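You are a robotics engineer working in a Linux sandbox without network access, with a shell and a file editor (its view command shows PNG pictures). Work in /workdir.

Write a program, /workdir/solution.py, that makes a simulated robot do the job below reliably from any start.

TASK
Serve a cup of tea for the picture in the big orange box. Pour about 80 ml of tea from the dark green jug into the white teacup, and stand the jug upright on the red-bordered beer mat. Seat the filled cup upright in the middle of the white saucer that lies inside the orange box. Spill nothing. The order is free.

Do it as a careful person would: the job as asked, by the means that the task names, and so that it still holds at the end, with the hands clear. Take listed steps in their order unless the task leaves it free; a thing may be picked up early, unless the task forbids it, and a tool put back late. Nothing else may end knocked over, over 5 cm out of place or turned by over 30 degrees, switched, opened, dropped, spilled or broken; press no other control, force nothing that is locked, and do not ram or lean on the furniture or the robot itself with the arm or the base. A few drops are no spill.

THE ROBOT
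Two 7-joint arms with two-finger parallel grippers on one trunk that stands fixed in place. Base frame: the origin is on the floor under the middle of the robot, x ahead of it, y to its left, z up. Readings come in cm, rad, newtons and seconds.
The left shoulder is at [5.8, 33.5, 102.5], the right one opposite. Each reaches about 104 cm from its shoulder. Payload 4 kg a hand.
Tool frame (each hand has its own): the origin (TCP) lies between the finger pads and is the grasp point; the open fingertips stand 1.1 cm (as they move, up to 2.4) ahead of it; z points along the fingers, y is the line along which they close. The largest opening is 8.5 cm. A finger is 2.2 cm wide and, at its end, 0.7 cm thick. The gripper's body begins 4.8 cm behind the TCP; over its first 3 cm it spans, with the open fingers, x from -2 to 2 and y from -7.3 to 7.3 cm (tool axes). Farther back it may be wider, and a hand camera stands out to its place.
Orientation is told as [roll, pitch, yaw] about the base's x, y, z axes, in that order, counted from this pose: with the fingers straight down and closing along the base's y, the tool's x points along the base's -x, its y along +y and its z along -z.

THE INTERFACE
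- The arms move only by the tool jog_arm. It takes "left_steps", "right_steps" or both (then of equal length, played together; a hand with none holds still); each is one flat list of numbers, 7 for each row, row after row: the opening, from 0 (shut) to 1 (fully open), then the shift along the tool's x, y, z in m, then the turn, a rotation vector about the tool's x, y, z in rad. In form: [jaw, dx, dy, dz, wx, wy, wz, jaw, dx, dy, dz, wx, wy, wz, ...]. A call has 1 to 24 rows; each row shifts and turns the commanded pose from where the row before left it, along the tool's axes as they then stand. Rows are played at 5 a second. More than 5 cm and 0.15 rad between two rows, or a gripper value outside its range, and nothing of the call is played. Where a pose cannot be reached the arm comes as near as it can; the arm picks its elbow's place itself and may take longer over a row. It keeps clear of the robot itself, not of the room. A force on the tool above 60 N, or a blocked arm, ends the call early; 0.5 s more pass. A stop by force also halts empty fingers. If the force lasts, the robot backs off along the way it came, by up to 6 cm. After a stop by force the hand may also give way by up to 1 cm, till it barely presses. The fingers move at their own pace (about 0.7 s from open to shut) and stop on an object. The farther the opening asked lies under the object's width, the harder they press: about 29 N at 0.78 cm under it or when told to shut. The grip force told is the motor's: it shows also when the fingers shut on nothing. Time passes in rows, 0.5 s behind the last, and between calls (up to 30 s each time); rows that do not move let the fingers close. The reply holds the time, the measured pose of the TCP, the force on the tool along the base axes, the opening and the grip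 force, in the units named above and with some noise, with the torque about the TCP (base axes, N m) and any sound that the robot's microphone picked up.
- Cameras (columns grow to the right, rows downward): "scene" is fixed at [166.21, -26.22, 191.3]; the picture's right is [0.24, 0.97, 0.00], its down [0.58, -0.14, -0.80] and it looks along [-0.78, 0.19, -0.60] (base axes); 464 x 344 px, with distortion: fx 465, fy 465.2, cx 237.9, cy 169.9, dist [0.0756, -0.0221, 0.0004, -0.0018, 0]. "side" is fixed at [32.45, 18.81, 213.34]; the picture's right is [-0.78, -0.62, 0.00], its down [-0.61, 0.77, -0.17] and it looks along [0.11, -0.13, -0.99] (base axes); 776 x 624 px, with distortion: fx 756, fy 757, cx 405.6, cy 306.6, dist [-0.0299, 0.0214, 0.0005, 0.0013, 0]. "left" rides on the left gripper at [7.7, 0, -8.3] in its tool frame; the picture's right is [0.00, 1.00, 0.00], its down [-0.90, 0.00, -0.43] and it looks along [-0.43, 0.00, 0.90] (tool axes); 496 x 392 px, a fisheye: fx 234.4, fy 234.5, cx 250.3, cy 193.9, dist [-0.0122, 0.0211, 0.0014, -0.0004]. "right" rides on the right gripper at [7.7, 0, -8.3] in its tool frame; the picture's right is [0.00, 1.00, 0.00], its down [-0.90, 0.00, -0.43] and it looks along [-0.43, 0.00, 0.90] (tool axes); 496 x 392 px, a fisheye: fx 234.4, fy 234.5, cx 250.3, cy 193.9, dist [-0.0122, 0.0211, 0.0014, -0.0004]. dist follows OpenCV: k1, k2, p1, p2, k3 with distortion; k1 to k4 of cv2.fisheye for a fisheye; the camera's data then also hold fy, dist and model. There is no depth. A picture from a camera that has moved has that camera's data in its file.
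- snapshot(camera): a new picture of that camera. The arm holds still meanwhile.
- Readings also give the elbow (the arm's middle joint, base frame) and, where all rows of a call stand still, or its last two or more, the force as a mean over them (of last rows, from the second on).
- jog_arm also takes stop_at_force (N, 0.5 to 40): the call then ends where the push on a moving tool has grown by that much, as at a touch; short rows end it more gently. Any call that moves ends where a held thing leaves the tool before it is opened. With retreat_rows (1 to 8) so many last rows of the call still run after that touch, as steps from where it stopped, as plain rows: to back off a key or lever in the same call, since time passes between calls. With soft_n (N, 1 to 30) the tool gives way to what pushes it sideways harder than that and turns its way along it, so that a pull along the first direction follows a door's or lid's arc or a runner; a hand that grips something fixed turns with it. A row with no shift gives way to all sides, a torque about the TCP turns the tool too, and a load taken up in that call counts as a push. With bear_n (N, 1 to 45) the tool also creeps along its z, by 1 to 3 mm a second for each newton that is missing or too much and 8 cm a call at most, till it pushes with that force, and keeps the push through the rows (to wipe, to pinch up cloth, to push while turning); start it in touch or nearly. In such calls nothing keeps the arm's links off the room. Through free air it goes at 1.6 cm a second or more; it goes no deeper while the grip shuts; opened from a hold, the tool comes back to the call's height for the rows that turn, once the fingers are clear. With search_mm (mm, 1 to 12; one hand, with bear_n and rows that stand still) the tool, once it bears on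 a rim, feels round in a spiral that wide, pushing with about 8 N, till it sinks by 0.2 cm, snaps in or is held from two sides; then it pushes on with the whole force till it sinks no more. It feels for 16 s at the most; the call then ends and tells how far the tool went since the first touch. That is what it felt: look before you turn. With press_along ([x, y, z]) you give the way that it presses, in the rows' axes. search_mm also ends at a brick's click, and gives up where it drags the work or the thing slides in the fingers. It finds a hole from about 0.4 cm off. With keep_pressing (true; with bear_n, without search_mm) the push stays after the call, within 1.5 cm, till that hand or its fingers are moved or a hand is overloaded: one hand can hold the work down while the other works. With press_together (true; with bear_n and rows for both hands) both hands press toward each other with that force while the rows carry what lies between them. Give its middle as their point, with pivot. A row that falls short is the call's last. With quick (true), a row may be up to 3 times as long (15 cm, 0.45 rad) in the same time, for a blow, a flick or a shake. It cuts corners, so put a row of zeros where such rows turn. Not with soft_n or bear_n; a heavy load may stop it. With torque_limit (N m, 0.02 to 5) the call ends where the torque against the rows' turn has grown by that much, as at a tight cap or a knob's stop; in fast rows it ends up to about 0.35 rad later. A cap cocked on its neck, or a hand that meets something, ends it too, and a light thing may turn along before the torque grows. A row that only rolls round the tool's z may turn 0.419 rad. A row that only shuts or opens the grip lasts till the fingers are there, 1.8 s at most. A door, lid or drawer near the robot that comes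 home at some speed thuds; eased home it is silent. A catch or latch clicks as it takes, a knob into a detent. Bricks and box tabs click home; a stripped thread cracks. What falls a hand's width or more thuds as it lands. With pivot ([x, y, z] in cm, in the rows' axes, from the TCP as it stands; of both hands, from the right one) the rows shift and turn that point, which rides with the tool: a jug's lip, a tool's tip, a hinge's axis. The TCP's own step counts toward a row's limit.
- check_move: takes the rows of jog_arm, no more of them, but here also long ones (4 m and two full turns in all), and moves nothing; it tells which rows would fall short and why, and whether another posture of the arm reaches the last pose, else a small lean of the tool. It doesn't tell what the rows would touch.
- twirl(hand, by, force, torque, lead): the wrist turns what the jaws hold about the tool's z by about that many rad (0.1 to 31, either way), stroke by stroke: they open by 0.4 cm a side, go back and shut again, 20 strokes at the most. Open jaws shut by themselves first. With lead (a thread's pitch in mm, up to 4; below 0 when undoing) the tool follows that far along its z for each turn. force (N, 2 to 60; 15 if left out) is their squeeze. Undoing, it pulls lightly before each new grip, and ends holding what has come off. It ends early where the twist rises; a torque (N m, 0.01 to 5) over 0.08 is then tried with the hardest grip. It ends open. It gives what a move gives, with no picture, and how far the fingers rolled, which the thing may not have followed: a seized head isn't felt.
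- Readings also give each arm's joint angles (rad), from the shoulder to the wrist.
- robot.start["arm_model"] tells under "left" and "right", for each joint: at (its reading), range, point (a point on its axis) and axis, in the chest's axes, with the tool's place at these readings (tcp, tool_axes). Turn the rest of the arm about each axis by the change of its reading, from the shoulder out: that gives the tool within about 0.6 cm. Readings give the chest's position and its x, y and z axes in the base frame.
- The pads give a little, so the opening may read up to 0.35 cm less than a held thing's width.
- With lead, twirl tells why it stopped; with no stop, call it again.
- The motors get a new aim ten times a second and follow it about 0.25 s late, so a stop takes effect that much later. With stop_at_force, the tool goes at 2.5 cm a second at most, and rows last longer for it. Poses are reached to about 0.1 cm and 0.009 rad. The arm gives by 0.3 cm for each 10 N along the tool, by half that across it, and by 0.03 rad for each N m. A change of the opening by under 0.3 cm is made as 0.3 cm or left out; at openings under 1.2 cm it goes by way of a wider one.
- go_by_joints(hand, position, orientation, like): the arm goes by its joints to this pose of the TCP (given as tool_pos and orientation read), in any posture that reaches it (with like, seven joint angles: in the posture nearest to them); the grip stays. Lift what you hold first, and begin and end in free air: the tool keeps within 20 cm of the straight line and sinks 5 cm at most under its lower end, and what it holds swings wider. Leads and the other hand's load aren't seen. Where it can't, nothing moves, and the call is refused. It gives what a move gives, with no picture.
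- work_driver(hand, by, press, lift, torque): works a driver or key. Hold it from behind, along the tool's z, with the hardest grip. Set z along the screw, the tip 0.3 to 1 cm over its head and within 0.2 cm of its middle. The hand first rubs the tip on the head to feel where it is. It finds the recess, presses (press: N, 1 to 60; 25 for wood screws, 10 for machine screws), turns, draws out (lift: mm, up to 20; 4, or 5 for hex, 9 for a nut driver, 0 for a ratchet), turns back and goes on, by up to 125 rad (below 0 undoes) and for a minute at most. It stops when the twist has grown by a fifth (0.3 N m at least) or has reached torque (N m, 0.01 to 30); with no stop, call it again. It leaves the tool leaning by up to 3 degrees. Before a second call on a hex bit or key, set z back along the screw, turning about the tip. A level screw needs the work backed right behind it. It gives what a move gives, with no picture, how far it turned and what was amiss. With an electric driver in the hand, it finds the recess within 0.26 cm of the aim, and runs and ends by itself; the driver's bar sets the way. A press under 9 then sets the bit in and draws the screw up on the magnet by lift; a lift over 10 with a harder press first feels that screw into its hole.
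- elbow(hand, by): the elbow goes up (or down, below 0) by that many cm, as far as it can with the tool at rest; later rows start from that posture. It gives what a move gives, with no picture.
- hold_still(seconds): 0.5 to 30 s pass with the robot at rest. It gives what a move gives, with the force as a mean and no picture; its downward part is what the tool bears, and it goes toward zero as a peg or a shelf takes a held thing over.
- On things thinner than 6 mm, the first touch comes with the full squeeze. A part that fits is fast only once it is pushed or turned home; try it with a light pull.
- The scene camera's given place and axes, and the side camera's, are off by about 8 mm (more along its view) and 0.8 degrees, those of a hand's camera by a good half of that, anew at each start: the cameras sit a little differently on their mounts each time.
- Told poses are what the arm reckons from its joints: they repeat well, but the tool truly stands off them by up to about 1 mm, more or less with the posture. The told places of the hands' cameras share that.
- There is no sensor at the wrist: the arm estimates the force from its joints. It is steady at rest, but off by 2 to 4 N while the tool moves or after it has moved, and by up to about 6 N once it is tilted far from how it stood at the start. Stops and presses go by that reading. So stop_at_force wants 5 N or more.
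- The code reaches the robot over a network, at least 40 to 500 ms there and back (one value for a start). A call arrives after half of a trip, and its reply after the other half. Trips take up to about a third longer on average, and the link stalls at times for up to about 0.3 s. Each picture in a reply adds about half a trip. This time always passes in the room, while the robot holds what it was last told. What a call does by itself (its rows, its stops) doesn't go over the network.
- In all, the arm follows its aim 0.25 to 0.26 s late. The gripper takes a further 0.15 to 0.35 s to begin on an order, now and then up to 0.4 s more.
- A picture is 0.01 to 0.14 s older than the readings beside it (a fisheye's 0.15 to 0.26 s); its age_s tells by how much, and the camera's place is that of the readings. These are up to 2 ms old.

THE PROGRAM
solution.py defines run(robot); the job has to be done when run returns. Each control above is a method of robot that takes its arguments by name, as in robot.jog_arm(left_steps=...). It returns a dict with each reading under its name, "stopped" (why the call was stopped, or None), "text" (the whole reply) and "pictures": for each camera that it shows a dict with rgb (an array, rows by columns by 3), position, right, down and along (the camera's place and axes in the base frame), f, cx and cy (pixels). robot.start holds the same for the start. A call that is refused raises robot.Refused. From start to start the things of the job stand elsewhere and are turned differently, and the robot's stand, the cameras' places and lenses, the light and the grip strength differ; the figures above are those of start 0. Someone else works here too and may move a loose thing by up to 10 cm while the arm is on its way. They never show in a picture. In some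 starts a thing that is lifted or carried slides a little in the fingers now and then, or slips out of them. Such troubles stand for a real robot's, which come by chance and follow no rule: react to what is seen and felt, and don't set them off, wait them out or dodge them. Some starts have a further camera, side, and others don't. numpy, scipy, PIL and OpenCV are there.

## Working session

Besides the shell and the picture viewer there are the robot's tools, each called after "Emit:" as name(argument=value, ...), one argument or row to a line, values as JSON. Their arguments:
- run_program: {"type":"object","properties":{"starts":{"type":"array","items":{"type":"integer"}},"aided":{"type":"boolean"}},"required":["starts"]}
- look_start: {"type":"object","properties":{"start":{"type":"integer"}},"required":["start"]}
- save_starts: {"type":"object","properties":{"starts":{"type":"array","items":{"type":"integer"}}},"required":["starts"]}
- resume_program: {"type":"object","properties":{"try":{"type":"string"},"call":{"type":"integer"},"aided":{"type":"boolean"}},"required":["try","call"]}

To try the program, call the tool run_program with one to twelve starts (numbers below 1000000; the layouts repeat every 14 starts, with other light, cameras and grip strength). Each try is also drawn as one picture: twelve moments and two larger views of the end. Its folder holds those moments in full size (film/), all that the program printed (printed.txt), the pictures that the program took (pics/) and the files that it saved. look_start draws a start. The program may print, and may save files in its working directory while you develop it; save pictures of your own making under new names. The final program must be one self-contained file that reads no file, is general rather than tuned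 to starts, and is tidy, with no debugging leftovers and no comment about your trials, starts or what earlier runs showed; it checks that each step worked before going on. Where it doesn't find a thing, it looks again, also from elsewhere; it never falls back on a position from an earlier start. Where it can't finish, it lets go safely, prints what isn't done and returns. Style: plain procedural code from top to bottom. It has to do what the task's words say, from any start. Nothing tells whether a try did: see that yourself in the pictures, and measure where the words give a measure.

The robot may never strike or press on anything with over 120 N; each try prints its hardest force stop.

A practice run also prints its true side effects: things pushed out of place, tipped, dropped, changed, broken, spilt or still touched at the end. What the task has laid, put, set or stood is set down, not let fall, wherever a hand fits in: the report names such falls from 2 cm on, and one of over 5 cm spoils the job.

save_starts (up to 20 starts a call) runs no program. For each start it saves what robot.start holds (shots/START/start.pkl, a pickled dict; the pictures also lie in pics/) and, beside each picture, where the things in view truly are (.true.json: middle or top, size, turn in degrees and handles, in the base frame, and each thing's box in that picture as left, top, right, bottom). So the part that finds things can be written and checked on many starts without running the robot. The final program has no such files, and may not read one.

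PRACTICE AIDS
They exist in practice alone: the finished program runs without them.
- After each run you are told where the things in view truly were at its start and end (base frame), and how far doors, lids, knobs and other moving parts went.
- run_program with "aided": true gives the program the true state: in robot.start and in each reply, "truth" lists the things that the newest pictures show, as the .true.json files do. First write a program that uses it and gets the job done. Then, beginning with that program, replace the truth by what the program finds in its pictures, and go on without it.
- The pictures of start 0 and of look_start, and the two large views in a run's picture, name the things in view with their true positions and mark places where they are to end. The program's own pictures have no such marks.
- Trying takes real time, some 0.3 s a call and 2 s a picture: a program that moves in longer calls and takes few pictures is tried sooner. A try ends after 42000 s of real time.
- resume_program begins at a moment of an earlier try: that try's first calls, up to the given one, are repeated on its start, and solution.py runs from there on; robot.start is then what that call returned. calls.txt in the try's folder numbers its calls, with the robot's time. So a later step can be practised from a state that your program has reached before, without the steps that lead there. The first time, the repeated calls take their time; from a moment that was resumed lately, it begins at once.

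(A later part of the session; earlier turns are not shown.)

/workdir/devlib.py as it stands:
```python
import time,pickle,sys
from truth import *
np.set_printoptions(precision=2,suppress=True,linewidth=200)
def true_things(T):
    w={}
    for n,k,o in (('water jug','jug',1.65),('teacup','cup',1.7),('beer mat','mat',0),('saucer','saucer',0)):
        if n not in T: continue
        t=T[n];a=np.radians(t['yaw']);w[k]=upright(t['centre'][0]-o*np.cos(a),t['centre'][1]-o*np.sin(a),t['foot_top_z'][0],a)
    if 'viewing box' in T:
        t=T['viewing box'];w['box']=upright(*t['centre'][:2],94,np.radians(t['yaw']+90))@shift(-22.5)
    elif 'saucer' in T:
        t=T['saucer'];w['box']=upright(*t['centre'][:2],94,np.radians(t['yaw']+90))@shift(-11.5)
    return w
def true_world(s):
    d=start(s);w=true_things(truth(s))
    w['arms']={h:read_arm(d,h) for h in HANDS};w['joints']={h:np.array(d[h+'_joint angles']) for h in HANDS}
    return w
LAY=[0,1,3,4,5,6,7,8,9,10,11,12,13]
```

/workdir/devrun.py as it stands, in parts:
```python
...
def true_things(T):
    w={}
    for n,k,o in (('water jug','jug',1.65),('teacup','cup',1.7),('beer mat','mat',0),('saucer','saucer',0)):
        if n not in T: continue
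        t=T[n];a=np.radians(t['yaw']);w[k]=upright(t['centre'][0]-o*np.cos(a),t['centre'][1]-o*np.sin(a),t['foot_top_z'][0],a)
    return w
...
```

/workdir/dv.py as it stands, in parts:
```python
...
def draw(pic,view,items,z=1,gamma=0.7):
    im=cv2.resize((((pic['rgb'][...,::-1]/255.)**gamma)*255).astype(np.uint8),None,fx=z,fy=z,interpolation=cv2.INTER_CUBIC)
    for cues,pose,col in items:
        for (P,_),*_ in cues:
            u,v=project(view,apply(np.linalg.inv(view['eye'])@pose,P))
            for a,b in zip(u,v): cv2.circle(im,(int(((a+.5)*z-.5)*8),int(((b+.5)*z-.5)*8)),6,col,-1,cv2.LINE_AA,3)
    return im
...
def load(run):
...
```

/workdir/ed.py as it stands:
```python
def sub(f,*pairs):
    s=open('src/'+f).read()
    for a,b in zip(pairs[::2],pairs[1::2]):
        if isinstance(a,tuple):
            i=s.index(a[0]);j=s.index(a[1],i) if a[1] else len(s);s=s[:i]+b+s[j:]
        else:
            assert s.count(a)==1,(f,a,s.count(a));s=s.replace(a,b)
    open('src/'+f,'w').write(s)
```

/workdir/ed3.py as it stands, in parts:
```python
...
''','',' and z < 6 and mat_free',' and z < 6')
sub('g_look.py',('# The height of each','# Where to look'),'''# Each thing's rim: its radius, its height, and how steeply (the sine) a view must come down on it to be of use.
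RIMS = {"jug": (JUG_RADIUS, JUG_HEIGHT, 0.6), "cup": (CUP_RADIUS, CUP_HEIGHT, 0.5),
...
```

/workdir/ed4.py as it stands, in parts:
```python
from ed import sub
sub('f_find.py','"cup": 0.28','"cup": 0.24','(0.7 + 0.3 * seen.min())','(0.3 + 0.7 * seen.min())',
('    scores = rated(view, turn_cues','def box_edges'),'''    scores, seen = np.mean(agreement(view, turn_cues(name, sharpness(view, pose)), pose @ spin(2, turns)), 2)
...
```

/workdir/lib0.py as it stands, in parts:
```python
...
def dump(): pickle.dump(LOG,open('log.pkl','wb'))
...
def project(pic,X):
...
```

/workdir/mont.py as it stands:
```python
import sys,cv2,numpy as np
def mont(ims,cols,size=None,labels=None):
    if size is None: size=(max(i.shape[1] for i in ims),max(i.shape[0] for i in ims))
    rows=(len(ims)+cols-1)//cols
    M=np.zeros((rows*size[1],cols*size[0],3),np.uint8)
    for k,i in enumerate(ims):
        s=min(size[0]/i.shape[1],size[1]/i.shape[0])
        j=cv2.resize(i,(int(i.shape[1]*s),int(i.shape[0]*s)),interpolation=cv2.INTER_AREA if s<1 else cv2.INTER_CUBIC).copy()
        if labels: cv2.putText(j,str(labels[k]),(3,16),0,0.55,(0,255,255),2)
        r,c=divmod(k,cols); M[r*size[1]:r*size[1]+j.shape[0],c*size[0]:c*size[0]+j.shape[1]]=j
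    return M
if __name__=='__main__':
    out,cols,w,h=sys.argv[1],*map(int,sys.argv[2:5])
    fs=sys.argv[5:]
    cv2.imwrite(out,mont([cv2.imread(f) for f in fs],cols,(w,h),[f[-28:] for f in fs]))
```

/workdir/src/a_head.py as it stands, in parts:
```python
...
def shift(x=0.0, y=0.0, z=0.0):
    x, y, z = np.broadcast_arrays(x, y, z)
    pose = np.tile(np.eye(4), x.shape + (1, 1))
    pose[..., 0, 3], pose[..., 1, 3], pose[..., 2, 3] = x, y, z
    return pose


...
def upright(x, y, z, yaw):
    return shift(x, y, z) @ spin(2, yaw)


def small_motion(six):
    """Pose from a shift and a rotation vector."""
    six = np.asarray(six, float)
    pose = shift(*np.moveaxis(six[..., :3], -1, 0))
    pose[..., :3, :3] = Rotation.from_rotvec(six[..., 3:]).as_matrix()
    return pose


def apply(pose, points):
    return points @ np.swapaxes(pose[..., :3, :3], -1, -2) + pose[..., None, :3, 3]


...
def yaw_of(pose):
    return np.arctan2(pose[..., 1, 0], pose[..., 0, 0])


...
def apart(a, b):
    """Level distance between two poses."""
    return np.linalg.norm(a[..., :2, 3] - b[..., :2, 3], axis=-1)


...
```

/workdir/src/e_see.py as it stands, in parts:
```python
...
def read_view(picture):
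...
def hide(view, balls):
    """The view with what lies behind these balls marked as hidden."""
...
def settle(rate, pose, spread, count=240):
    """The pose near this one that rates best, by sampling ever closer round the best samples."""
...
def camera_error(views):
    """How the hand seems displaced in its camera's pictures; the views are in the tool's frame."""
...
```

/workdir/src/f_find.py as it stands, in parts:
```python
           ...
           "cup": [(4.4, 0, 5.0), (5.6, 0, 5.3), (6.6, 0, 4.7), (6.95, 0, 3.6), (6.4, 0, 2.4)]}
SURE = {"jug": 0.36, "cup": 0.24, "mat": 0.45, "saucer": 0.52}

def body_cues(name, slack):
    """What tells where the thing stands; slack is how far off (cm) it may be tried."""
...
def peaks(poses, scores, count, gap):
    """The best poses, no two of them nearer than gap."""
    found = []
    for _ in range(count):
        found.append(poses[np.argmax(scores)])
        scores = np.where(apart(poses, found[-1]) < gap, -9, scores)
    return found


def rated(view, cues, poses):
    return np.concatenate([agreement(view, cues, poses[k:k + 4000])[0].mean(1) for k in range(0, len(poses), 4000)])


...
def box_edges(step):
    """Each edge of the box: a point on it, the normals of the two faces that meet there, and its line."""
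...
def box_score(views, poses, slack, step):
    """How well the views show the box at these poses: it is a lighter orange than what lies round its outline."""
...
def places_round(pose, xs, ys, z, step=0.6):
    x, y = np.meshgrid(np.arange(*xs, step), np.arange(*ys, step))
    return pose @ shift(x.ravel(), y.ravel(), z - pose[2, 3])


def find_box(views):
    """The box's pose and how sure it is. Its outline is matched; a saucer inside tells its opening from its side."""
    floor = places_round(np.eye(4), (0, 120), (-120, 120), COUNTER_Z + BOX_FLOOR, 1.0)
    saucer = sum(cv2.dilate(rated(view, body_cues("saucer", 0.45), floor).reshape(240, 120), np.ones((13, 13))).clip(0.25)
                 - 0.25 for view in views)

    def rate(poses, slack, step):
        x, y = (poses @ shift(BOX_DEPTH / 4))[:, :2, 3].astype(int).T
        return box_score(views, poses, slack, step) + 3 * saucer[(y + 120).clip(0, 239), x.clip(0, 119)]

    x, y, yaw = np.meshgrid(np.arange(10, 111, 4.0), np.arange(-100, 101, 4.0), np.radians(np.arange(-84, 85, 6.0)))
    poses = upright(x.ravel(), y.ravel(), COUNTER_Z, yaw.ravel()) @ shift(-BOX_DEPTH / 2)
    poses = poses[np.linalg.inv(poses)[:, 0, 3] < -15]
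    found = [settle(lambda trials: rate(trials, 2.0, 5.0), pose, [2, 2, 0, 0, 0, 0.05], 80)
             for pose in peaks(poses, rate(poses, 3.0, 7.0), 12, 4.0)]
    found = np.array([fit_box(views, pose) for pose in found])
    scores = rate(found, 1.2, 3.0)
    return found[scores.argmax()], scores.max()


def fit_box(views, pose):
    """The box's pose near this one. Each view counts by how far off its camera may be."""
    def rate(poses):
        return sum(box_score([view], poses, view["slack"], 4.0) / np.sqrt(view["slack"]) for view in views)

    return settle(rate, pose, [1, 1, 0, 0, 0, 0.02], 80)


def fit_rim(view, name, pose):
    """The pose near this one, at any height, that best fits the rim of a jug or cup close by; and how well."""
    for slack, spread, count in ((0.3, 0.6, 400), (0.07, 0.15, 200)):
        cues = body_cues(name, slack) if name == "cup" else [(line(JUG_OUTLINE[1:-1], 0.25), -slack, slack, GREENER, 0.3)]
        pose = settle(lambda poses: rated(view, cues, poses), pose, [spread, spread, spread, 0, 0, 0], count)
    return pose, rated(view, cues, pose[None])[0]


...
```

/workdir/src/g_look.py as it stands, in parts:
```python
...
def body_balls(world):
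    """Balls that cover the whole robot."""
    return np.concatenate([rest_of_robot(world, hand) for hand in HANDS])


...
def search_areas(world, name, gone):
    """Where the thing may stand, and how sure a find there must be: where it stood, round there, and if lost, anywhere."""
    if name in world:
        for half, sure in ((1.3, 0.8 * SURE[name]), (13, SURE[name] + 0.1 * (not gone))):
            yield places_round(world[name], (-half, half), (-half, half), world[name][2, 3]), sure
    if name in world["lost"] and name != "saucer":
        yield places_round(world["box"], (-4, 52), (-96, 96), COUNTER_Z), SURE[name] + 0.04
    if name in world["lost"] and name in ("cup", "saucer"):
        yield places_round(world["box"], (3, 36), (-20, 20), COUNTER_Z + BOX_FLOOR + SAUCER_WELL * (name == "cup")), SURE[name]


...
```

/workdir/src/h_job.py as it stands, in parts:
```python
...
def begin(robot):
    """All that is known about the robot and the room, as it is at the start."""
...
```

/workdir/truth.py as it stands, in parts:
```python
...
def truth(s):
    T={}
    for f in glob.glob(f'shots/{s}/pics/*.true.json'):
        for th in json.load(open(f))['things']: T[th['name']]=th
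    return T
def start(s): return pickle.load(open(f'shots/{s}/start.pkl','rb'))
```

View /workdir/my/a.png

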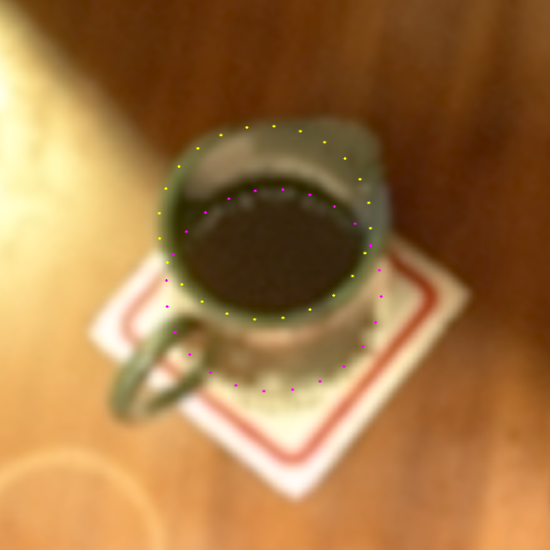

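```bash
cd /workdir && export OMP_NUM_THREADS=1 && cat > ed5.py <<'E'
from ed import sub
sub('f_find.py','''    for _ in range(count):
        found.append''','''    while len(found) < count and scores.max() > -9:
        found.append''')
sub('g_look.py','((1.3, 0.8 * SURE[name]), (13,','((0.61, 0.8 * SURE[name]), (13,','SURE[name] + 0.04','SURE[name] + 0.02')
E
python ed5.py; (python r1.py 017_start1 017_start3 017_start4 017_start6 017_start8 016_start4 > /tmp/o1 & python r1.py 017_start9 017_start11 017_start19 017_start26 016_start5 016_start7 >/tmp/o2; wait; cat /tmp/o1 /tmp/o2)
cat > v6.py <<'E'
exec(open('dv.py').read())
for s in map(int,sys.argv[1:]):
    d=start(s);W=true_things(truth(s));w=begin(type('R',(),{'start':d}));V={c:dict(hide(read_view(p),body_balls(w)),slack=1.2 if c in HANDS else 2.) for c,p in d['pictures'].items()};o=[]
    def err(P): D=np.linalg.inv(W['box'])@P@shift(0,28);return np.array([D[0,3],D[1,3]-28,np.degrees(yaw_of(D))])
    for cams in (('scene','left','right','side'),('scene','left','right'))[1-('side' in V):]:
        P,sc=find_box([V[c] for c in cams]);o.append('%.1f %-16s'%(sc,err(P).round(1)))
    b=fit_box([dict(V['scene'],slack=1.)],P);print(s,*o,'watch',box_score([V['scene']],np.array([b,b@shift(1.5),b@shift(0,1.5),b@shift(-3),b@shift(0,3),b@shift(8)]),1.,2.),flush=True)
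E
(python v6.py 0 1 3 4 5 6 7 8 9 10 > /tmp/o1 & python v6.py 11 12 13 15 18 27 32 23 29 40 >/tmp/o2; wait; cat /tmp/o1 /tmp/o2)
```

```text
017_start1 {'jug': (9, 0.18), 'cup': (10, 0.25), 'mat': (2, 0.14), 'saucer': (1, 0.43)} 0.4 s/look
017_start3 {'jug': (4, 0.17), 'cup': (22, 0.23), 'mat': (7, 0.37), 'saucer': (1, 0.27)} 0.2 s/look
   72 carry cup err 1.1 yaw 1 doubt 37
   146 carry saucer err 1.2 yaw 0 doubt 46
   148 carry saucer err 1.2 yaw 0 doubt 36
017_start4 {'jug': (7, 0.16), 'cup': (16, 0.28), 'mat': (6, 0.51), 'saucer': (4, 1.01)} 0.3 s/look
   10 survey/look_at jug err 0.5 yaw 118 doubt 48
   98 pour cup err 0.5 yaw 18 doubt 13
017_start6 {'jug': (5, 0.14), 'cup': (27, 0.22), 'mat': (12, 0.19), 'saucer': (4, 0.3)} 0.3 s/look
017_start8 {'jug': (7, 0.23), 'cup': (24, 0.36), 'mat': (2, 0.39), 'saucer': (5, 0.52)} 0.3 s/look
017_start9 {'jug': (8, 0.13), 'cup': (29, 0.1), 'mat': (7, 0.19), 'saucer': (5, 0.31)} 0.3 s/look
017_start11 {'jug': (4, 0.19), 'cup': (26, 0.25), 'mat': (10, 0.15), 'saucer': (4, 0.11)} 0.3 s/look
017_start19 {'jug': (8, 0.15), 'cup': (25, 0.21), 'mat': (13, 0.4), 'saucer': (4, 0.59)} 0.2 s/look
017_start26 {'jug': (13, 0.11), 'cup': (20, 0.38), 'mat': (17, 0.24), 'saucer': (4, 0.35)} 0.3 s/look
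0 7.0 [ 0.5  0.7 -0.8] 6.0 [ 0.5  0.7 -0.4] watch [2.72 2.12 1.27 1.73 0.72 0.29]
1 6.0 [ 0.7 -1.5  0.8] 5.0 [ 1.2 -1.7  0.1] watch [2.36 2.03 1.86 1.2  0.46 0.95]
3 6.0 [0.6 0.  0.6]    4.0 [0.5 0.1 0.3]    watch [1.5  1.08 1.13 0.65 0.91 0.39]
4 3.8 [ 0.1 -0.5  1.6] 3.1 [ 0.2 -0.5  1.7] watch [2.08 1.62 1.33 1.66 0.82 0.71]
5 7.2 [ 0.3 -0.3  0.4] 5.6 [ 0.  -0.2  0.7] watch [1.66 1.64 1.17 0.84 0.26 0.44]
6 7.1 [-1.4 -1.   3. ] 6.3 [-1.  -0.6  1.8] watch [1.53 0.65 1.13 0.49 0.55 0.18]
7 5.9 [ 1.5  0.9 -2.8] 5.1 [ 1.7  1.  -2.3] watch [ 1.67  1.52  0.31  1.59  0.24 -0.02]
8 5.5 [ 0.1 -0.5  1.8] 4.2 [-0.1 -0.2  2.4] watch [ 0.33  0.02  0.23 -0.05  0.26  0.  ]
9 10.7 [ 1.1  1.9 -1.5] 8.0 [ 1.4  1.5 -1.8] watch [2.88 2.72 1.41 2.16 0.5  0.96]
10 5.6 [-0.4 -1.6  0.3] 4.8 [ 0.  -0.7 -0.9] watch [ 1.49  1.42  0.77  1.21 -0.24  1.05]
11 5.6 [-0.  -0.3  0.9] 3.5 [ 0.2 -0.4  0.7] watch [ 1.38  1.42  0.62  0.99 -0.04  0.25]
12 6.1 [ 0.4 -0.  -2.2] 4.0 [ 0.1  0.1 -1.8] watch [ 0.67 -0.05  0.39 -0.16  0.38  0.09]
13 5.5 [-0.3 -1.4 -1.9] 4.8 [-0.3 -1.6 -1.5] watch [3.12 2.85 1.26 2.03 0.95 0.99]
15 10.2 [ 0.  -0.6  0. ] 5.6 [-1. -1.  1.]    watch [1.68 1.27 0.68 0.93 0.44 0.37]
18 2.6 [ 0.6 14.8 63.4] 2.6 [-2.2 -3.3 -1. ] watch [1.61 0.78 1.02 1.31 0.41 0.09]
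27 5.8 [ 0.7 -0.1 -2.2] 3.8 [-0.1  0.7 -2.9] watch [1.72 1.68 1.04 1.46 0.32 0.7 ]
32 4.3 [-0.8 -0.6  1.8] 3.1 [-0.8 -0.5  1.5] watch [1.98 1.79 1.04 1.22 0.16 0.19]
23 4.8 [ 3.6  0.4 -5.6] 3.9 [-0.1 -1.5  0.3] watch [ 0.31  0.1   0.32 -0.06  0.36 -0.02]
29 6.3 [ 1.8  0.5 -1.5] 4.9 [0.9 0.7 0.6]    watch [2.51 1.88 1.51 0.86 1.23 0.71]
40 5.5 [-0.2  0.5  3. ] 4.5 [ 0.3 -0.3  2.8] watch [ 0.57  0.3   0.42 -0.05  0.32  0.09]Traceback (most recent call last):
  File "/workdir/r1.py", line 4, in <module>
    M={};prev=None;E={n:[] for n in THINGS};arms={h:read_arm(getlog(run)[0][3],h) for h in HANDS};t0=time.time();S=load(run)
                                                             ~~~~~~~~~~~^^^
IndexError: list index out of range
Traceback (most recent call last):
  File "/workdir/r1.py", line 4, in <module>
    M={};prev=None;E={n:[] for n in THINGS};arms={h:read_arm(getlog(run)[0][3],h) for h in HANDS};t0=time.time();S=load(run)
                                                             ~~~~~~~~~~~^^^
IndexError: list index out of range
```

```bash
cd /workdir && export OMP_NUM_THREADS=1 && cat > v8.py <<'E'
exec(open('dv.py').read())
ims=[];lab=[]
for s in map(int,sys.argv[1:]):
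    d=start(s);W=true_things(truth(s));w=begin(type('R',(),{'start':d}));V={c:dict(hide(read_view(p),body_balls(w)),slack=1.2 if c in HANDS else 2.) for c,p in d['pictures'].items()}
    P,sc=find_box(list(V.values()));E=[((e[3][0],0),) for e in box_edges(2.)]
    for c in ('scene','side','left','right'):
        if c not in V: ims.append(np.zeros((344,464,3),np.uint8));lab.append('');continue
        ims.append(cv2.resize(draw(d['pictures'][c],V[c],[(E,W['box'],(255,255,0)),(E,P,(255,0,255))]),(464,344),interpolation=cv2.INTER_AREA));lab.append('%d %s '%(s,c)+' '.join('%.1f/%.1f'%tuple(box_score([V[c]],np.array([W['box'],P]),k,3.)) for k in (1.2,2.,3.)))
cv2.imwrite('my/a.png',mont(ims,4,labels=lab))
E
python v8.py 18 23 7
```

```text
(no output)
```

View /workdir/my/a.png

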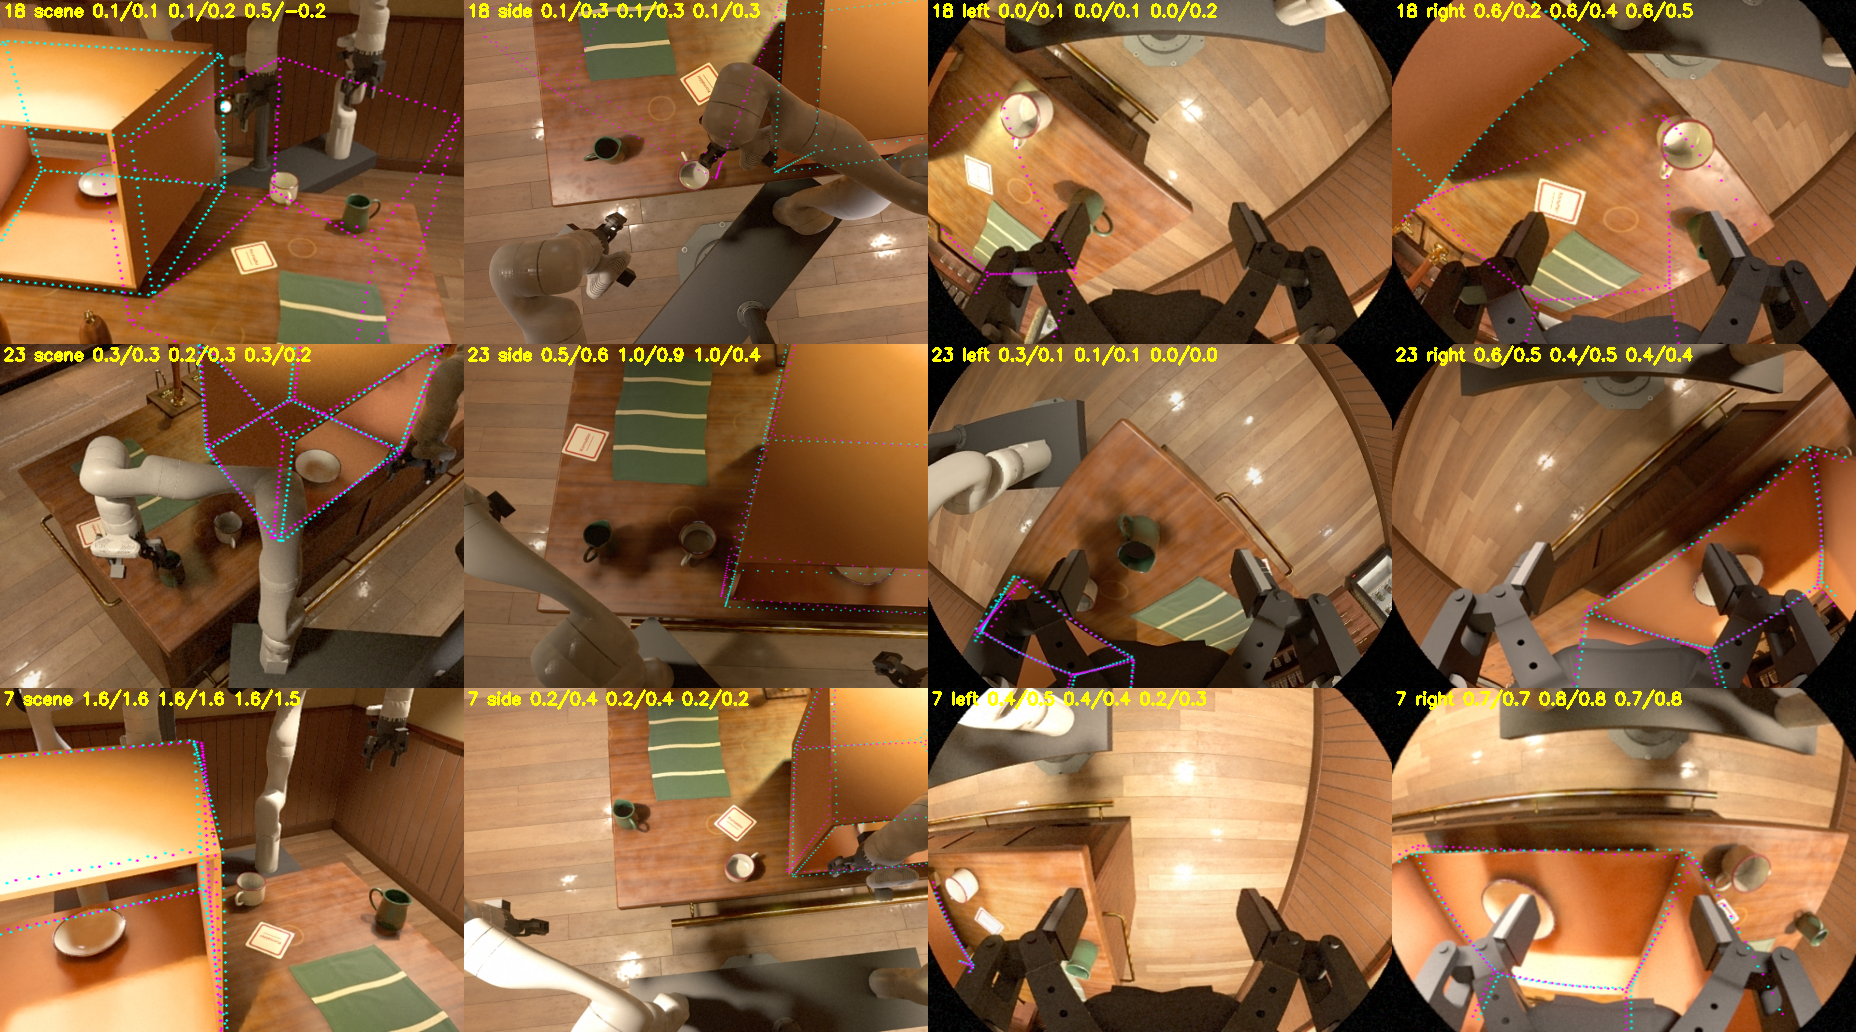

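Emit:
save_starts(
  starts=[102,116,130,144,158,111,125,139,107,121,135,106,120,110,124,99,113,104,109,105],
)

```text
shots/102: start.pkl, pics/000_scene.true.json, pics/000_right.true.json, pics/000_left.true.json, pics/000_side.true.json
shots/116: start.pkl, pics/000_scene.true.json, pics/000_right.true.json, pics/000_left.true.json, pics/000_side.true.json
shots/130: start.pkl, pics/000_scene.true.json, pics/000_right.true.json, pics/000_left.true.json, pics/000_side.true.json
shots/144: start.pkl, pics/000_scene.true.json, pics/000_right.true.json, pics/000_left.true.json, pics/000_side.true.json
shots/158: start.pkl, pics/000_scene.true.json, pics/000_right.true.json, pics/000_left.true.json, pics/000_side.true.json
shots/111: start.pkl, pics/000_scene.true.json, pics/000_right.true.json, pics/000_left.true.json, pics/000_side.true.json
shots/125: start.pkl, pics/000_scene.true.json, pics/000_right.true.json, pics/000_left.true.json, pics/000_side.true.json
shots/139: start.pkl, pics/000_scene.true.json, pics/000_right.true.json, pics/000_left.true.json, pics/000_side.true.json
shots/107: start.pkl, pics/000_scene.true.json, pics/000_right.true.json, pics/000_left.true.json, pics/000_side.true.json
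shots/121: start.pkl, pics/000_scene.true.json, pics/000_right.true.json, pics/000_left.true.json, pics/000_side.true.json
shots/135: start.pkl, pics/000_scene.true.json, pics/000_right.true.json, pics/000_left.true.json, pics/000_side.true.json
shots/106: start.pkl, pics/000_scene.true.json, pics/000_right.true.json, pics/000_left.true.json, pics/000_side.true.json
shots/120: start.pkl, pics/000_scene.true.json, pics/000_right.true.json, pics/000_left.true.json, pics/000_side.true.json
shots/110: start.pkl, pics/000_scene.true.json, pics/000_right.true.json, pics/000_left.true.json, pics/000_side.true.json
shots/124: start.pkl, pics/000_scene.true.json, pics/000_right.true.json, pics/000_left.true.json, pics/000_side.true.json
shots/99: start.pkl, pics/000_scene.true.json, pics/000_right.true.json, pics/000_left.true.json, pics/000_side.true.json
shots/113: start.pkl, pics/000_scene.true.json, pics/000_right.true.json, pics/000_left.true.json, pics/000_side.true.json
shots/104: start.pkl, pics/000_scene.true.json, pics/000_right.true.json, pics/000_left.true.json, pics/000_side.true.json
shots/109: start.pkl, pics/000_scene.true.json, pics/000_right.true.json, pics/000_left.true.json, pics/000_side.true.json
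shots/105: start.pkl, pics/000_scene.true.json, pics/000_right.true.json, pics/000_left.true.json, pics/000_side.true.json
```

```bash
cd /workdir && export OMP_NUM_THREADS=1
cat > ed6.py <<'E'
from ed import sub
sub('f_find.py',('def find_box','def fit_rim'),'''def box_match(views, poses, slack):
    """The box's score in all the views. A fixed camera's aim is a little off, so it may be corrected at a price."""
    total = 0.0
    for view in views:
        errors = np.zeros((1, 2)) if view["fisheye"] else AIM_ERRORS
        aims = view["eye"] @ small_motion(np.pad(errors, ((0, 0), (3, 1)))) @ np.linalg.inv(view["eye"])
        scores = box_score([view], (aims[:, None] @ poses).reshape(-1, 4, 4), slack, 6.0).reshape(len(aims), -1)
        total = total + (scores - 400 * np.square(errors).sum(1, keepdims=True)).max(0)
    return total


def find_box(views):
    """The box's pose and how sure it is. Its outline is matched; a saucer inside tells its opening from its side."""
    floor = places_round(np.eye(4), (0, 120), (-120, 120), COUNTER_Z + BOX_FLOOR, 1.0)
    saucer = sum(cv2.dilate(rated(view, body_cues("saucer", 0.45), floor).reshape(240, 120), np.ones((13, 13))).clip(0.25)
                 - 0.25 for view in views)

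    def saucer_score(poses):
        x, y = (poses @ shift(BOX_DEPTH / 4))[:, :2, 3].astype(int).T
        return saucer[(y + 120).clip(0, 239), x.clip(0, 119)]

    x, y, yaw = np.meshgrid(np.arange(10, 111, 4.0), np.arange(-100, 101, 4.0), np.radians(np.arange(-84, 85, 6.0)))
    poses = upright(x.ravel(), y.ravel(), COUNTER_Z, yaw.ravel()) @ shift(-BOX_DEPTH / 2)
    poses = poses[np.linalg.inv(poses)[:, 0, 3] < -15]
    found = np.array([settle(lambda trials: box_match(views, trials, 1.5), pose, [2.5, 2.5, 0, 0, 0, 0.05], 50)
                      for pose in peaks(poses, box_score(views, poses, 3.5, 7.0) + 2 * saucer_score(poses), 14, 6.0)])
    scores = box_match(views, found, 1.5), saucer_score(found)
    DEBUG.append((found, *scores))
    scores = scores[0] + 2 * scores[1]
    return settle(lambda trials: box_match(views, trials, 0.8), found[scores.argmax()], [1, 1, 0, 0, 0, 0.02], 80), scores.max()


def fit_box(views, pose, rough):
    """The box's pose near this one that fits these close views, and that keeps near the rough one where they tell little."""
    def rate(poses):
        return box_score(views, poses, 0.4, 3.0) - 0.015 * apart(poses, rough) ** 2 - 40 * yaw_of(np.linalg.inv(rough) @ poses) ** 2

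    return settle(rate, pose, [1.5, 1.5, 0, 0, 0, 0.03], 160)


''','SURE = {','''AIM_ERRORS = 0.013 * np.array([(x + y / 2, 0.87 * y) for x in range(-3, 4) for y in range(-3, 4) if abs(x + y) < 4])
DEBUG = []
SURE = {''')
E
python ed6.py; cat > v6.py <<'E'
exec(open('dv.py').read())
def views(s):
    d=start(s);w=begin(type('R',(),{'start':d}));V={c:hide(read_view(p),body_balls(w)) for c,p in d['pictures'].items()}
    for h in HANDS: V[h]['eye']=V[h]['eye']@np.linalg.inv(w['seat'][h])@np.linalg.inv(camera_error(w['finger_views'][h]))@w['seat'][h]
    return V
for s in map(int,sys.argv[1:]):
    W=true_things(truth(s));V=views(s);o=[];t=time.time()
    if 'box' not in W: W=true_things(truth(s%14))
    def err(P): D=np.linalg.inv(W['box'])@P@shift(0,28);return np.array([D[0,3],D[1,3]-28,np.degrees(yaw_of(D))])
    for cams in (('scene','left','right','side'),('scene','left','right'))[1-('side' in V):]:
        P,sc=find_box([V[c] for c in cams]);F,a,b=DEBUG[-1];bad=np.array([abs(err(f)).max()>9 for f in F]);tot=a+2*b
        k,j=np.argmax(tot-99*bad),np.argmax(tot-99*~bad);o.append('%.1f+%.1f (%.1f+%.1f)%s %-17s'%(a[k],b[k],a[j],b[j],'!' if tot[j]>tot[k]-.5 or bad.all() else ' ',err(P).round(1)))
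    print(s,s%14,*o,'%.0fs'%(time.time()-t),flush=True)
E
(timeout 550 python v6.py 18 23 4 32 102 116 130 144 158 8 40 7 6 > /tmp/o1 & timeout 550 python v6.py 13 27 111 125 139 9 107 121 135 106 120 110 124 >/tmp/o2; wait; cat /tmp/o1 /tmp/o2)
```

```text
18 4 3.0+0.3 (2.1+0.3)  [-0.4  0.1 -0.1]  2.8+0.3 (1.4+0.3)  [-0.   0.2 -1. ]  10s
23 9 2.2+1.1 (1.5+1.0)  [ 0.6 -0.3 -0.7]  1.2+1.0 (0.7+1.0)  [-0.1 -0.4  1.2]  11s
4 4 3.5+0.2 (2.2+0.3)  [ 0.9 -0.  -0.5]  3.0+0.2 (1.8+0.2)  [ 0.6  0.1 -0.6]  10s
32 4 3.1+0.5 (1.7+0.7)  [-0.2 -0.1  0.1]  2.8+0.1 (1.6+0.6)! [-0.2 -0.1 -0.1]  11s
102 4 3.4+0.2 (2.6+0.1)  [ 1.7 -0.5  0. ]  2.9+0.2 (1.3+0.5)  [ 1.9 -0.6 -0.4]  11s
116 4 4.9+0.3 (2.5+0.5)  [ 0.  -0.1 -0.6]  4.4+0.2 (1.8+0.3)  [-0.  -0.1 -0.8]  10s
130 4 3.6+0.5 (1.9+0.6)  [ 0.1 -0.   0.5]  2.9+0.2 (1.9+0.5)! [ 0.3 -1.   1.2]  10s
144 4 1.6+0.7 (1.6+0.7)! [-2.7 26.7 52.1]  1.3+0.5 (1.3+0.5)! [-4.  28.6 49.4]  10s
158 4 4.6+1.0 (1.7+1.0)  [-0.5  0.2  0.2]  1.3+0.6 (1.6+0.5)! [-0.8 68.5 -8.5]  10s
8 8 2.7+1.0 (2.0+0.9)  [0.8 0.1 0.1]     1.6+0.9 (1.4+0.7)  [ 0.3 -0.5  1.3]  10s
40 12 2.4+1.1 (1.5+1.1)  [-0.3  0.2  0.4]  1.4+1.0 (1.0+1.0)! [-0.4  0.3  0.6]  11s
7 7 3.1+0.9 (2.4+0.9)  [ 0.7 -0.1 -1.5]  2.7+0.8 (2.4+0.8)! [ 0.3 -0.6  0.2]  10s
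6 6 3.9+1.2 (2.6+1.2)  [-0.6 -0.2  1.1]  2.9+1.2 (1.5+1.2)  [-0.7 -0.2  1.4]  11s
13 13 4.5+0.8 (2.2+0.8)  [ 0.3 -0.8  0.1]  4.1+0.5 (2.4+0.5)  [ 0.5 -0.9  0.1]  10s
27 13 3.1+1.0 (2.6+1.0)  [ 0.9 -0.  -1. ]  2.4+0.5 (1.7+0.5)  [-3.4  0.  -0.7]  10s
111 13 3.6+0.7 (2.0+0.7)  [ 1.4 -0.7  1.2]  3.0+0.6 (1.8+0.6)  [ 1.4 -0.9  1.5]  10s
125 13 2.2+0.7 (2.2+0.7)! [-17.1  28.7  59.2] 1.7+0.5 (1.7+0.5)! [-16.6  33.   54.3] 10s
139 13 2.5+0.6 (2.5+0.6)! [  6.   58.3 -16.7] 1.3+0.5 (1.3+0.5)! [ 1.9 61.7 17.2]  11s
9 9 6.2+1.9 (3.3+1.9)  [ 0.8  0.2 -0.8]  4.2+1.5 (1.8+1.5)  [ 1.2  4.2 -1.8]  10s
107 9 4.1+0.9 (3.3+0.9)  [ 0.  -0.7  0. ]  3.1+0.8 (2.5+0.8)  [-0.  -0.8  0.6]  10s
121 9 4.5+1.4 (3.4+1.3)  [ 0.3 -0.9 -0.2]  2.3+0.9 (1.7+0.9)  [-0.2 -1.1  0.2]  10s
135 9 4.1+0.8 (2.2+0.8)  [ 1.4  0.4 -0.7]  2.8+0.8 (1.8+0.8)  [ 1.2  1.6 -1.5]  10s
106 8 3.8+1.1 (2.3+1.1)  [ 0.5  0.9 -0.4]  1.7+0.9 (1.4+0.7)  [ 0.7  1.1 -3.9]  11s
120 8 2.2+1.2 (2.2+0.7)  [-0.2 -0.6  2.1]  1.7+1.0 (1.9+0.6)  [-0.7 -0.8  3.1]  10s
110 12 4.0+1.5 (2.4+1.5)  [ 0.4 -0.3  0. ]  2.2+1.0 (1.2+1.0)  [0.1 0.7 1.2]     10s
124 12 4.4+1.7 (2.9+1.7)  [-0.4 -0.7  0.8]  3.3+1.1 (1.4+1.1)  [ 0.3 -0.5 -0.1]  10s
```

```bash
cd /workdir && export OMP_NUM_THREADS=1 && cat > v8.py <<'E'
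exec(open('v6.py').read().split('for s in map')[0])
ims=[];lab=[]
for s in map(int,sys.argv[1:]):
    d=start(s);W=true_things(truth(s));V=views(s);E=[((e[3][0],0),) for e in box_edges(3.)]
    for c in ('scene','side','left','right'):
        if c not in V: ims.append(np.zeros((300,400,3),np.uint8));lab.append('');continue
        ims.append(cv2.resize(draw(d['pictures'][c],V[c],[(E,W['box'],(255,255,0))],gamma=1),(400,300),interpolation=cv2.INTER_AREA));lab.append('%d %s %.1f %.1f'%(s,c,box_score([V[c]],W['box'][None],3.5,7.)[0],box_match([V[c]],W['box'][None],1.5)[0]))
cv2.imwrite('my/a.png',mont(ims,4,labels=lab))
E
python v8.py 144 125 139 120
```

```text
(no output)
```

View /workdir/my/a.png

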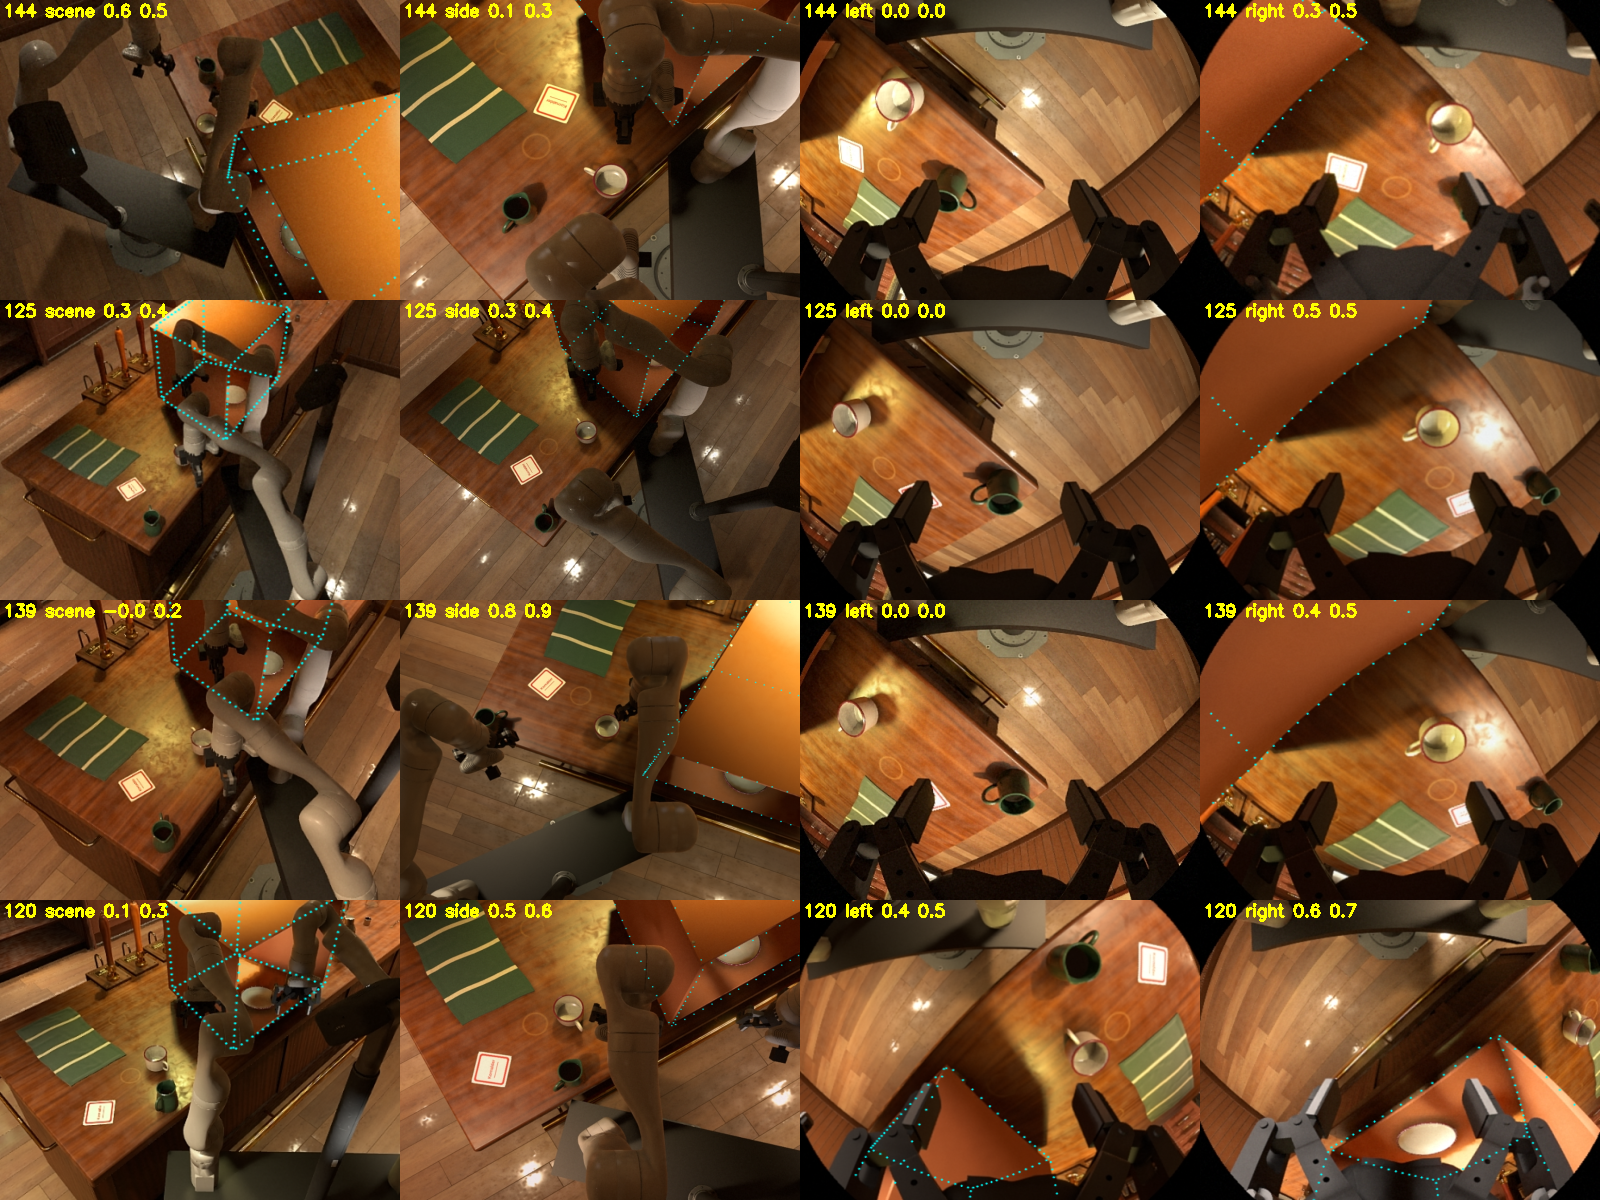

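```bash
cd /workdir && export OMP_NUM_THREADS=1 && cat > k1.py <<'E'
exec(open('v6.py').read().split('for s in map')[0])
import os
def faces(step):
    u=np.arange(step/2,BOX_DEPTH,step);P=[]
    for x in u:
        h=BOX_HALF+(BOX_BACK_HALF-BOX_HALF)*x/BOX_DEPTH
        P+=[(x,y,z) for y in np.linspace(-h,h,int(55/step)) for z in (BOX_FLOOR,BOX_TOP)]+[(x,y,z) for y in (-h,h) for z in np.linspace(BOX_FLOOR,BOX_TOP,int(40/step))]
    return np.array(P)
D=[]
for s in sorted(int(x) for x in os.listdir('shots')):
    W=true_things(truth(s))
    if 'box' not in W: continue
    d=start(s)
    for c,v in views(s).items():
        u,w=project(v,apply(np.linalg.inv(v['eye'])@W['box'],faces(.25)));m=np.zeros(v['depth'].shape,np.uint8);ok=(u>=0)&(w>=0)&(u<m.shape[1]-1)&(w<m.shape[0]-1);m[w[ok].astype(int),u[ok].astype(int)]=1
        m=cv2.morphologyEx(m,cv2.MORPH_CLOSE,np.ones((9,9)));k=np.ones((17,17));lab=np.where(cv2.erode(m,k)>0,1,np.where(cv2.dilate(m,k)==0,0,-1));lab[v['depth']<999]=-1
        if v['fisheye']: yy,xx=np.indices(m.shape);lab[np.hypot(xx-v['lens'][2],yy-v['lens'][3])>v['lens'][0]*1.0]=-1
        D.append((s,c,d['pictures'][c]['rgb'],lab.astype(np.int8)))
pickle.dump(D,open('/tmp/boxlab.pkl','wb'));print(len(D))
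E
python k1.py; cat > k2.py <<'E'
import pickle,numpy as np,cv2
from mont import mont
np.set_printoptions(precision=2,suppress=True,linewidth=200)
D=pickle.load(open('/tmp/boxlab.pkl','rb'));rng=np.random.default_rng(0);G=lambda x,s:cv2.GaussianBlur(x,(0,0),s)
def feats(rgb):
    col=np.log(G(rgb.astype(np.float32),.7)+10);c=G(col,1.5);l=col@np.float32([.33,.34,.33]);F={}
    F['rg']=c[...,0]-c[...,1];F['gb']=c[...,1]-c[...,2];F['l']=G(l,1.5)
    F['t1']=np.log(G(np.abs(G(l,1)-G(l,2)),3)+1e-3);F['t2']=np.log(G(np.abs(G(l,2)-G(l,4)),3)+1e-3)
    for k in list(F): F[k+'_']=F[k]-np.median(F[k])
    F['rg2']=F['rg']**2;F['gb2']=F['gb']**2
    return F
X=[];Y=[];I=[]
for n,(s,c,rgb,lab) in enumerate(D):
    F=feats(rgb);A=np.stack(list(F.values()),-1);ok=np.flatnonzero(lab.ravel()>=0);k=rng.choice(ok,800);X.append(A.reshape(-1,len(F))[k]);Y.append(lab.ravel()[k])
X=np.concatenate(X).astype(float);Y=np.concatenate(Y);N=list(F);wt=np.where(Y==1,.5/Y.mean(),.5/(1-Y.mean()))
def fit(names):
    A=np.c_[X[:,[N.index(n) for n in names]],np.ones(len(X))];b=np.zeros(A.shape[1])
    for _ in range(12): p=1/(1+np.exp(-A@b));b+=np.linalg.solve((A.T*(wt*p*(1-p)))@A+1e-3*np.eye(len(b)),A.T@(wt*(Y-p)))
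    z=A@b;print(names,b,'miss %.3f false %.3f'%((z[Y==1]<0).mean(),(z[Y==0]>0).mean()));return b
for names in (['rg','gb','l'],['rg','gb','l','t1'],['rg','gb','l','t1','t2'],['rg','gb','t1'],['rg_','gb_','l_','t1_'],N,['rg','gb','l','t1','t1_','rg_','gb_']): b=fit(names)
names=['rg','gb','l','t1'];b=fit(names);ims=[];L=[]
for s,c,rgb,lab in D:
    if s in (144,125,139,120):
        F=feats(rgb);z=sum(F[n]*k for n,k in zip(names,b))+b[-1];ims.append(cv2.resize(cv2.cvtColor((127.5+127*np.tanh(z/2)).astype(np.uint8),cv2.COLOR_GRAY2BGR),(320,240)));L.append(f'{s} {c}')
cv2.imwrite('my/a.png',mont(ims,4,labels=L))
E
python k2.py
```

```text
232
['rg', 'gb', 'l'] [  7.98   2.7    2.93 -18.69] miss 0.146 false 0.185
['rg', 'gb', 'l', 't1'] [  7.93   2.09   2.29  -0.77 -18.94] miss 0.149 false 0.162
['rg', 'gb', 'l', 't1', 't2'] [  7.75   2.3    2.16  -1.43   0.58 -18.96] miss 0.147 false 0.162
['rg', 'gb', 't1'] [ 3.45  2.85 -1.12 -8.66] miss 0.194 false 0.175
['rg_', 'gb_', 'l_', 't1_'] [ 6.42  2.68  2.51 -0.65 -1.51] miss 0.164 false 0.199
['rg', 'gb', 'l', 't1', 't2', 'rg_', 'gb_', 'l_', 't1_', 't2_', 'rg2', 'gb2'] [-10.69  -2.37   0.04  -1.53  -0.17   3.56  -2.43   3.94   0.4    0.61  21.25   4.72  -9.49] miss 0.104 false 0.096
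['rg', 'gb', 'l', 't1', 't1_', 'rg_', 'gb_'] [ 11.44   3.27   2.45  -1.38   0.68  -3.13  -1.51 -24.23] miss 0.142 false 0.156
['rg', 'gb', 'l', 't1'] [  7.93   2.09   2.29  -0.77 -18.94] miss 0.149 false 0.162
```

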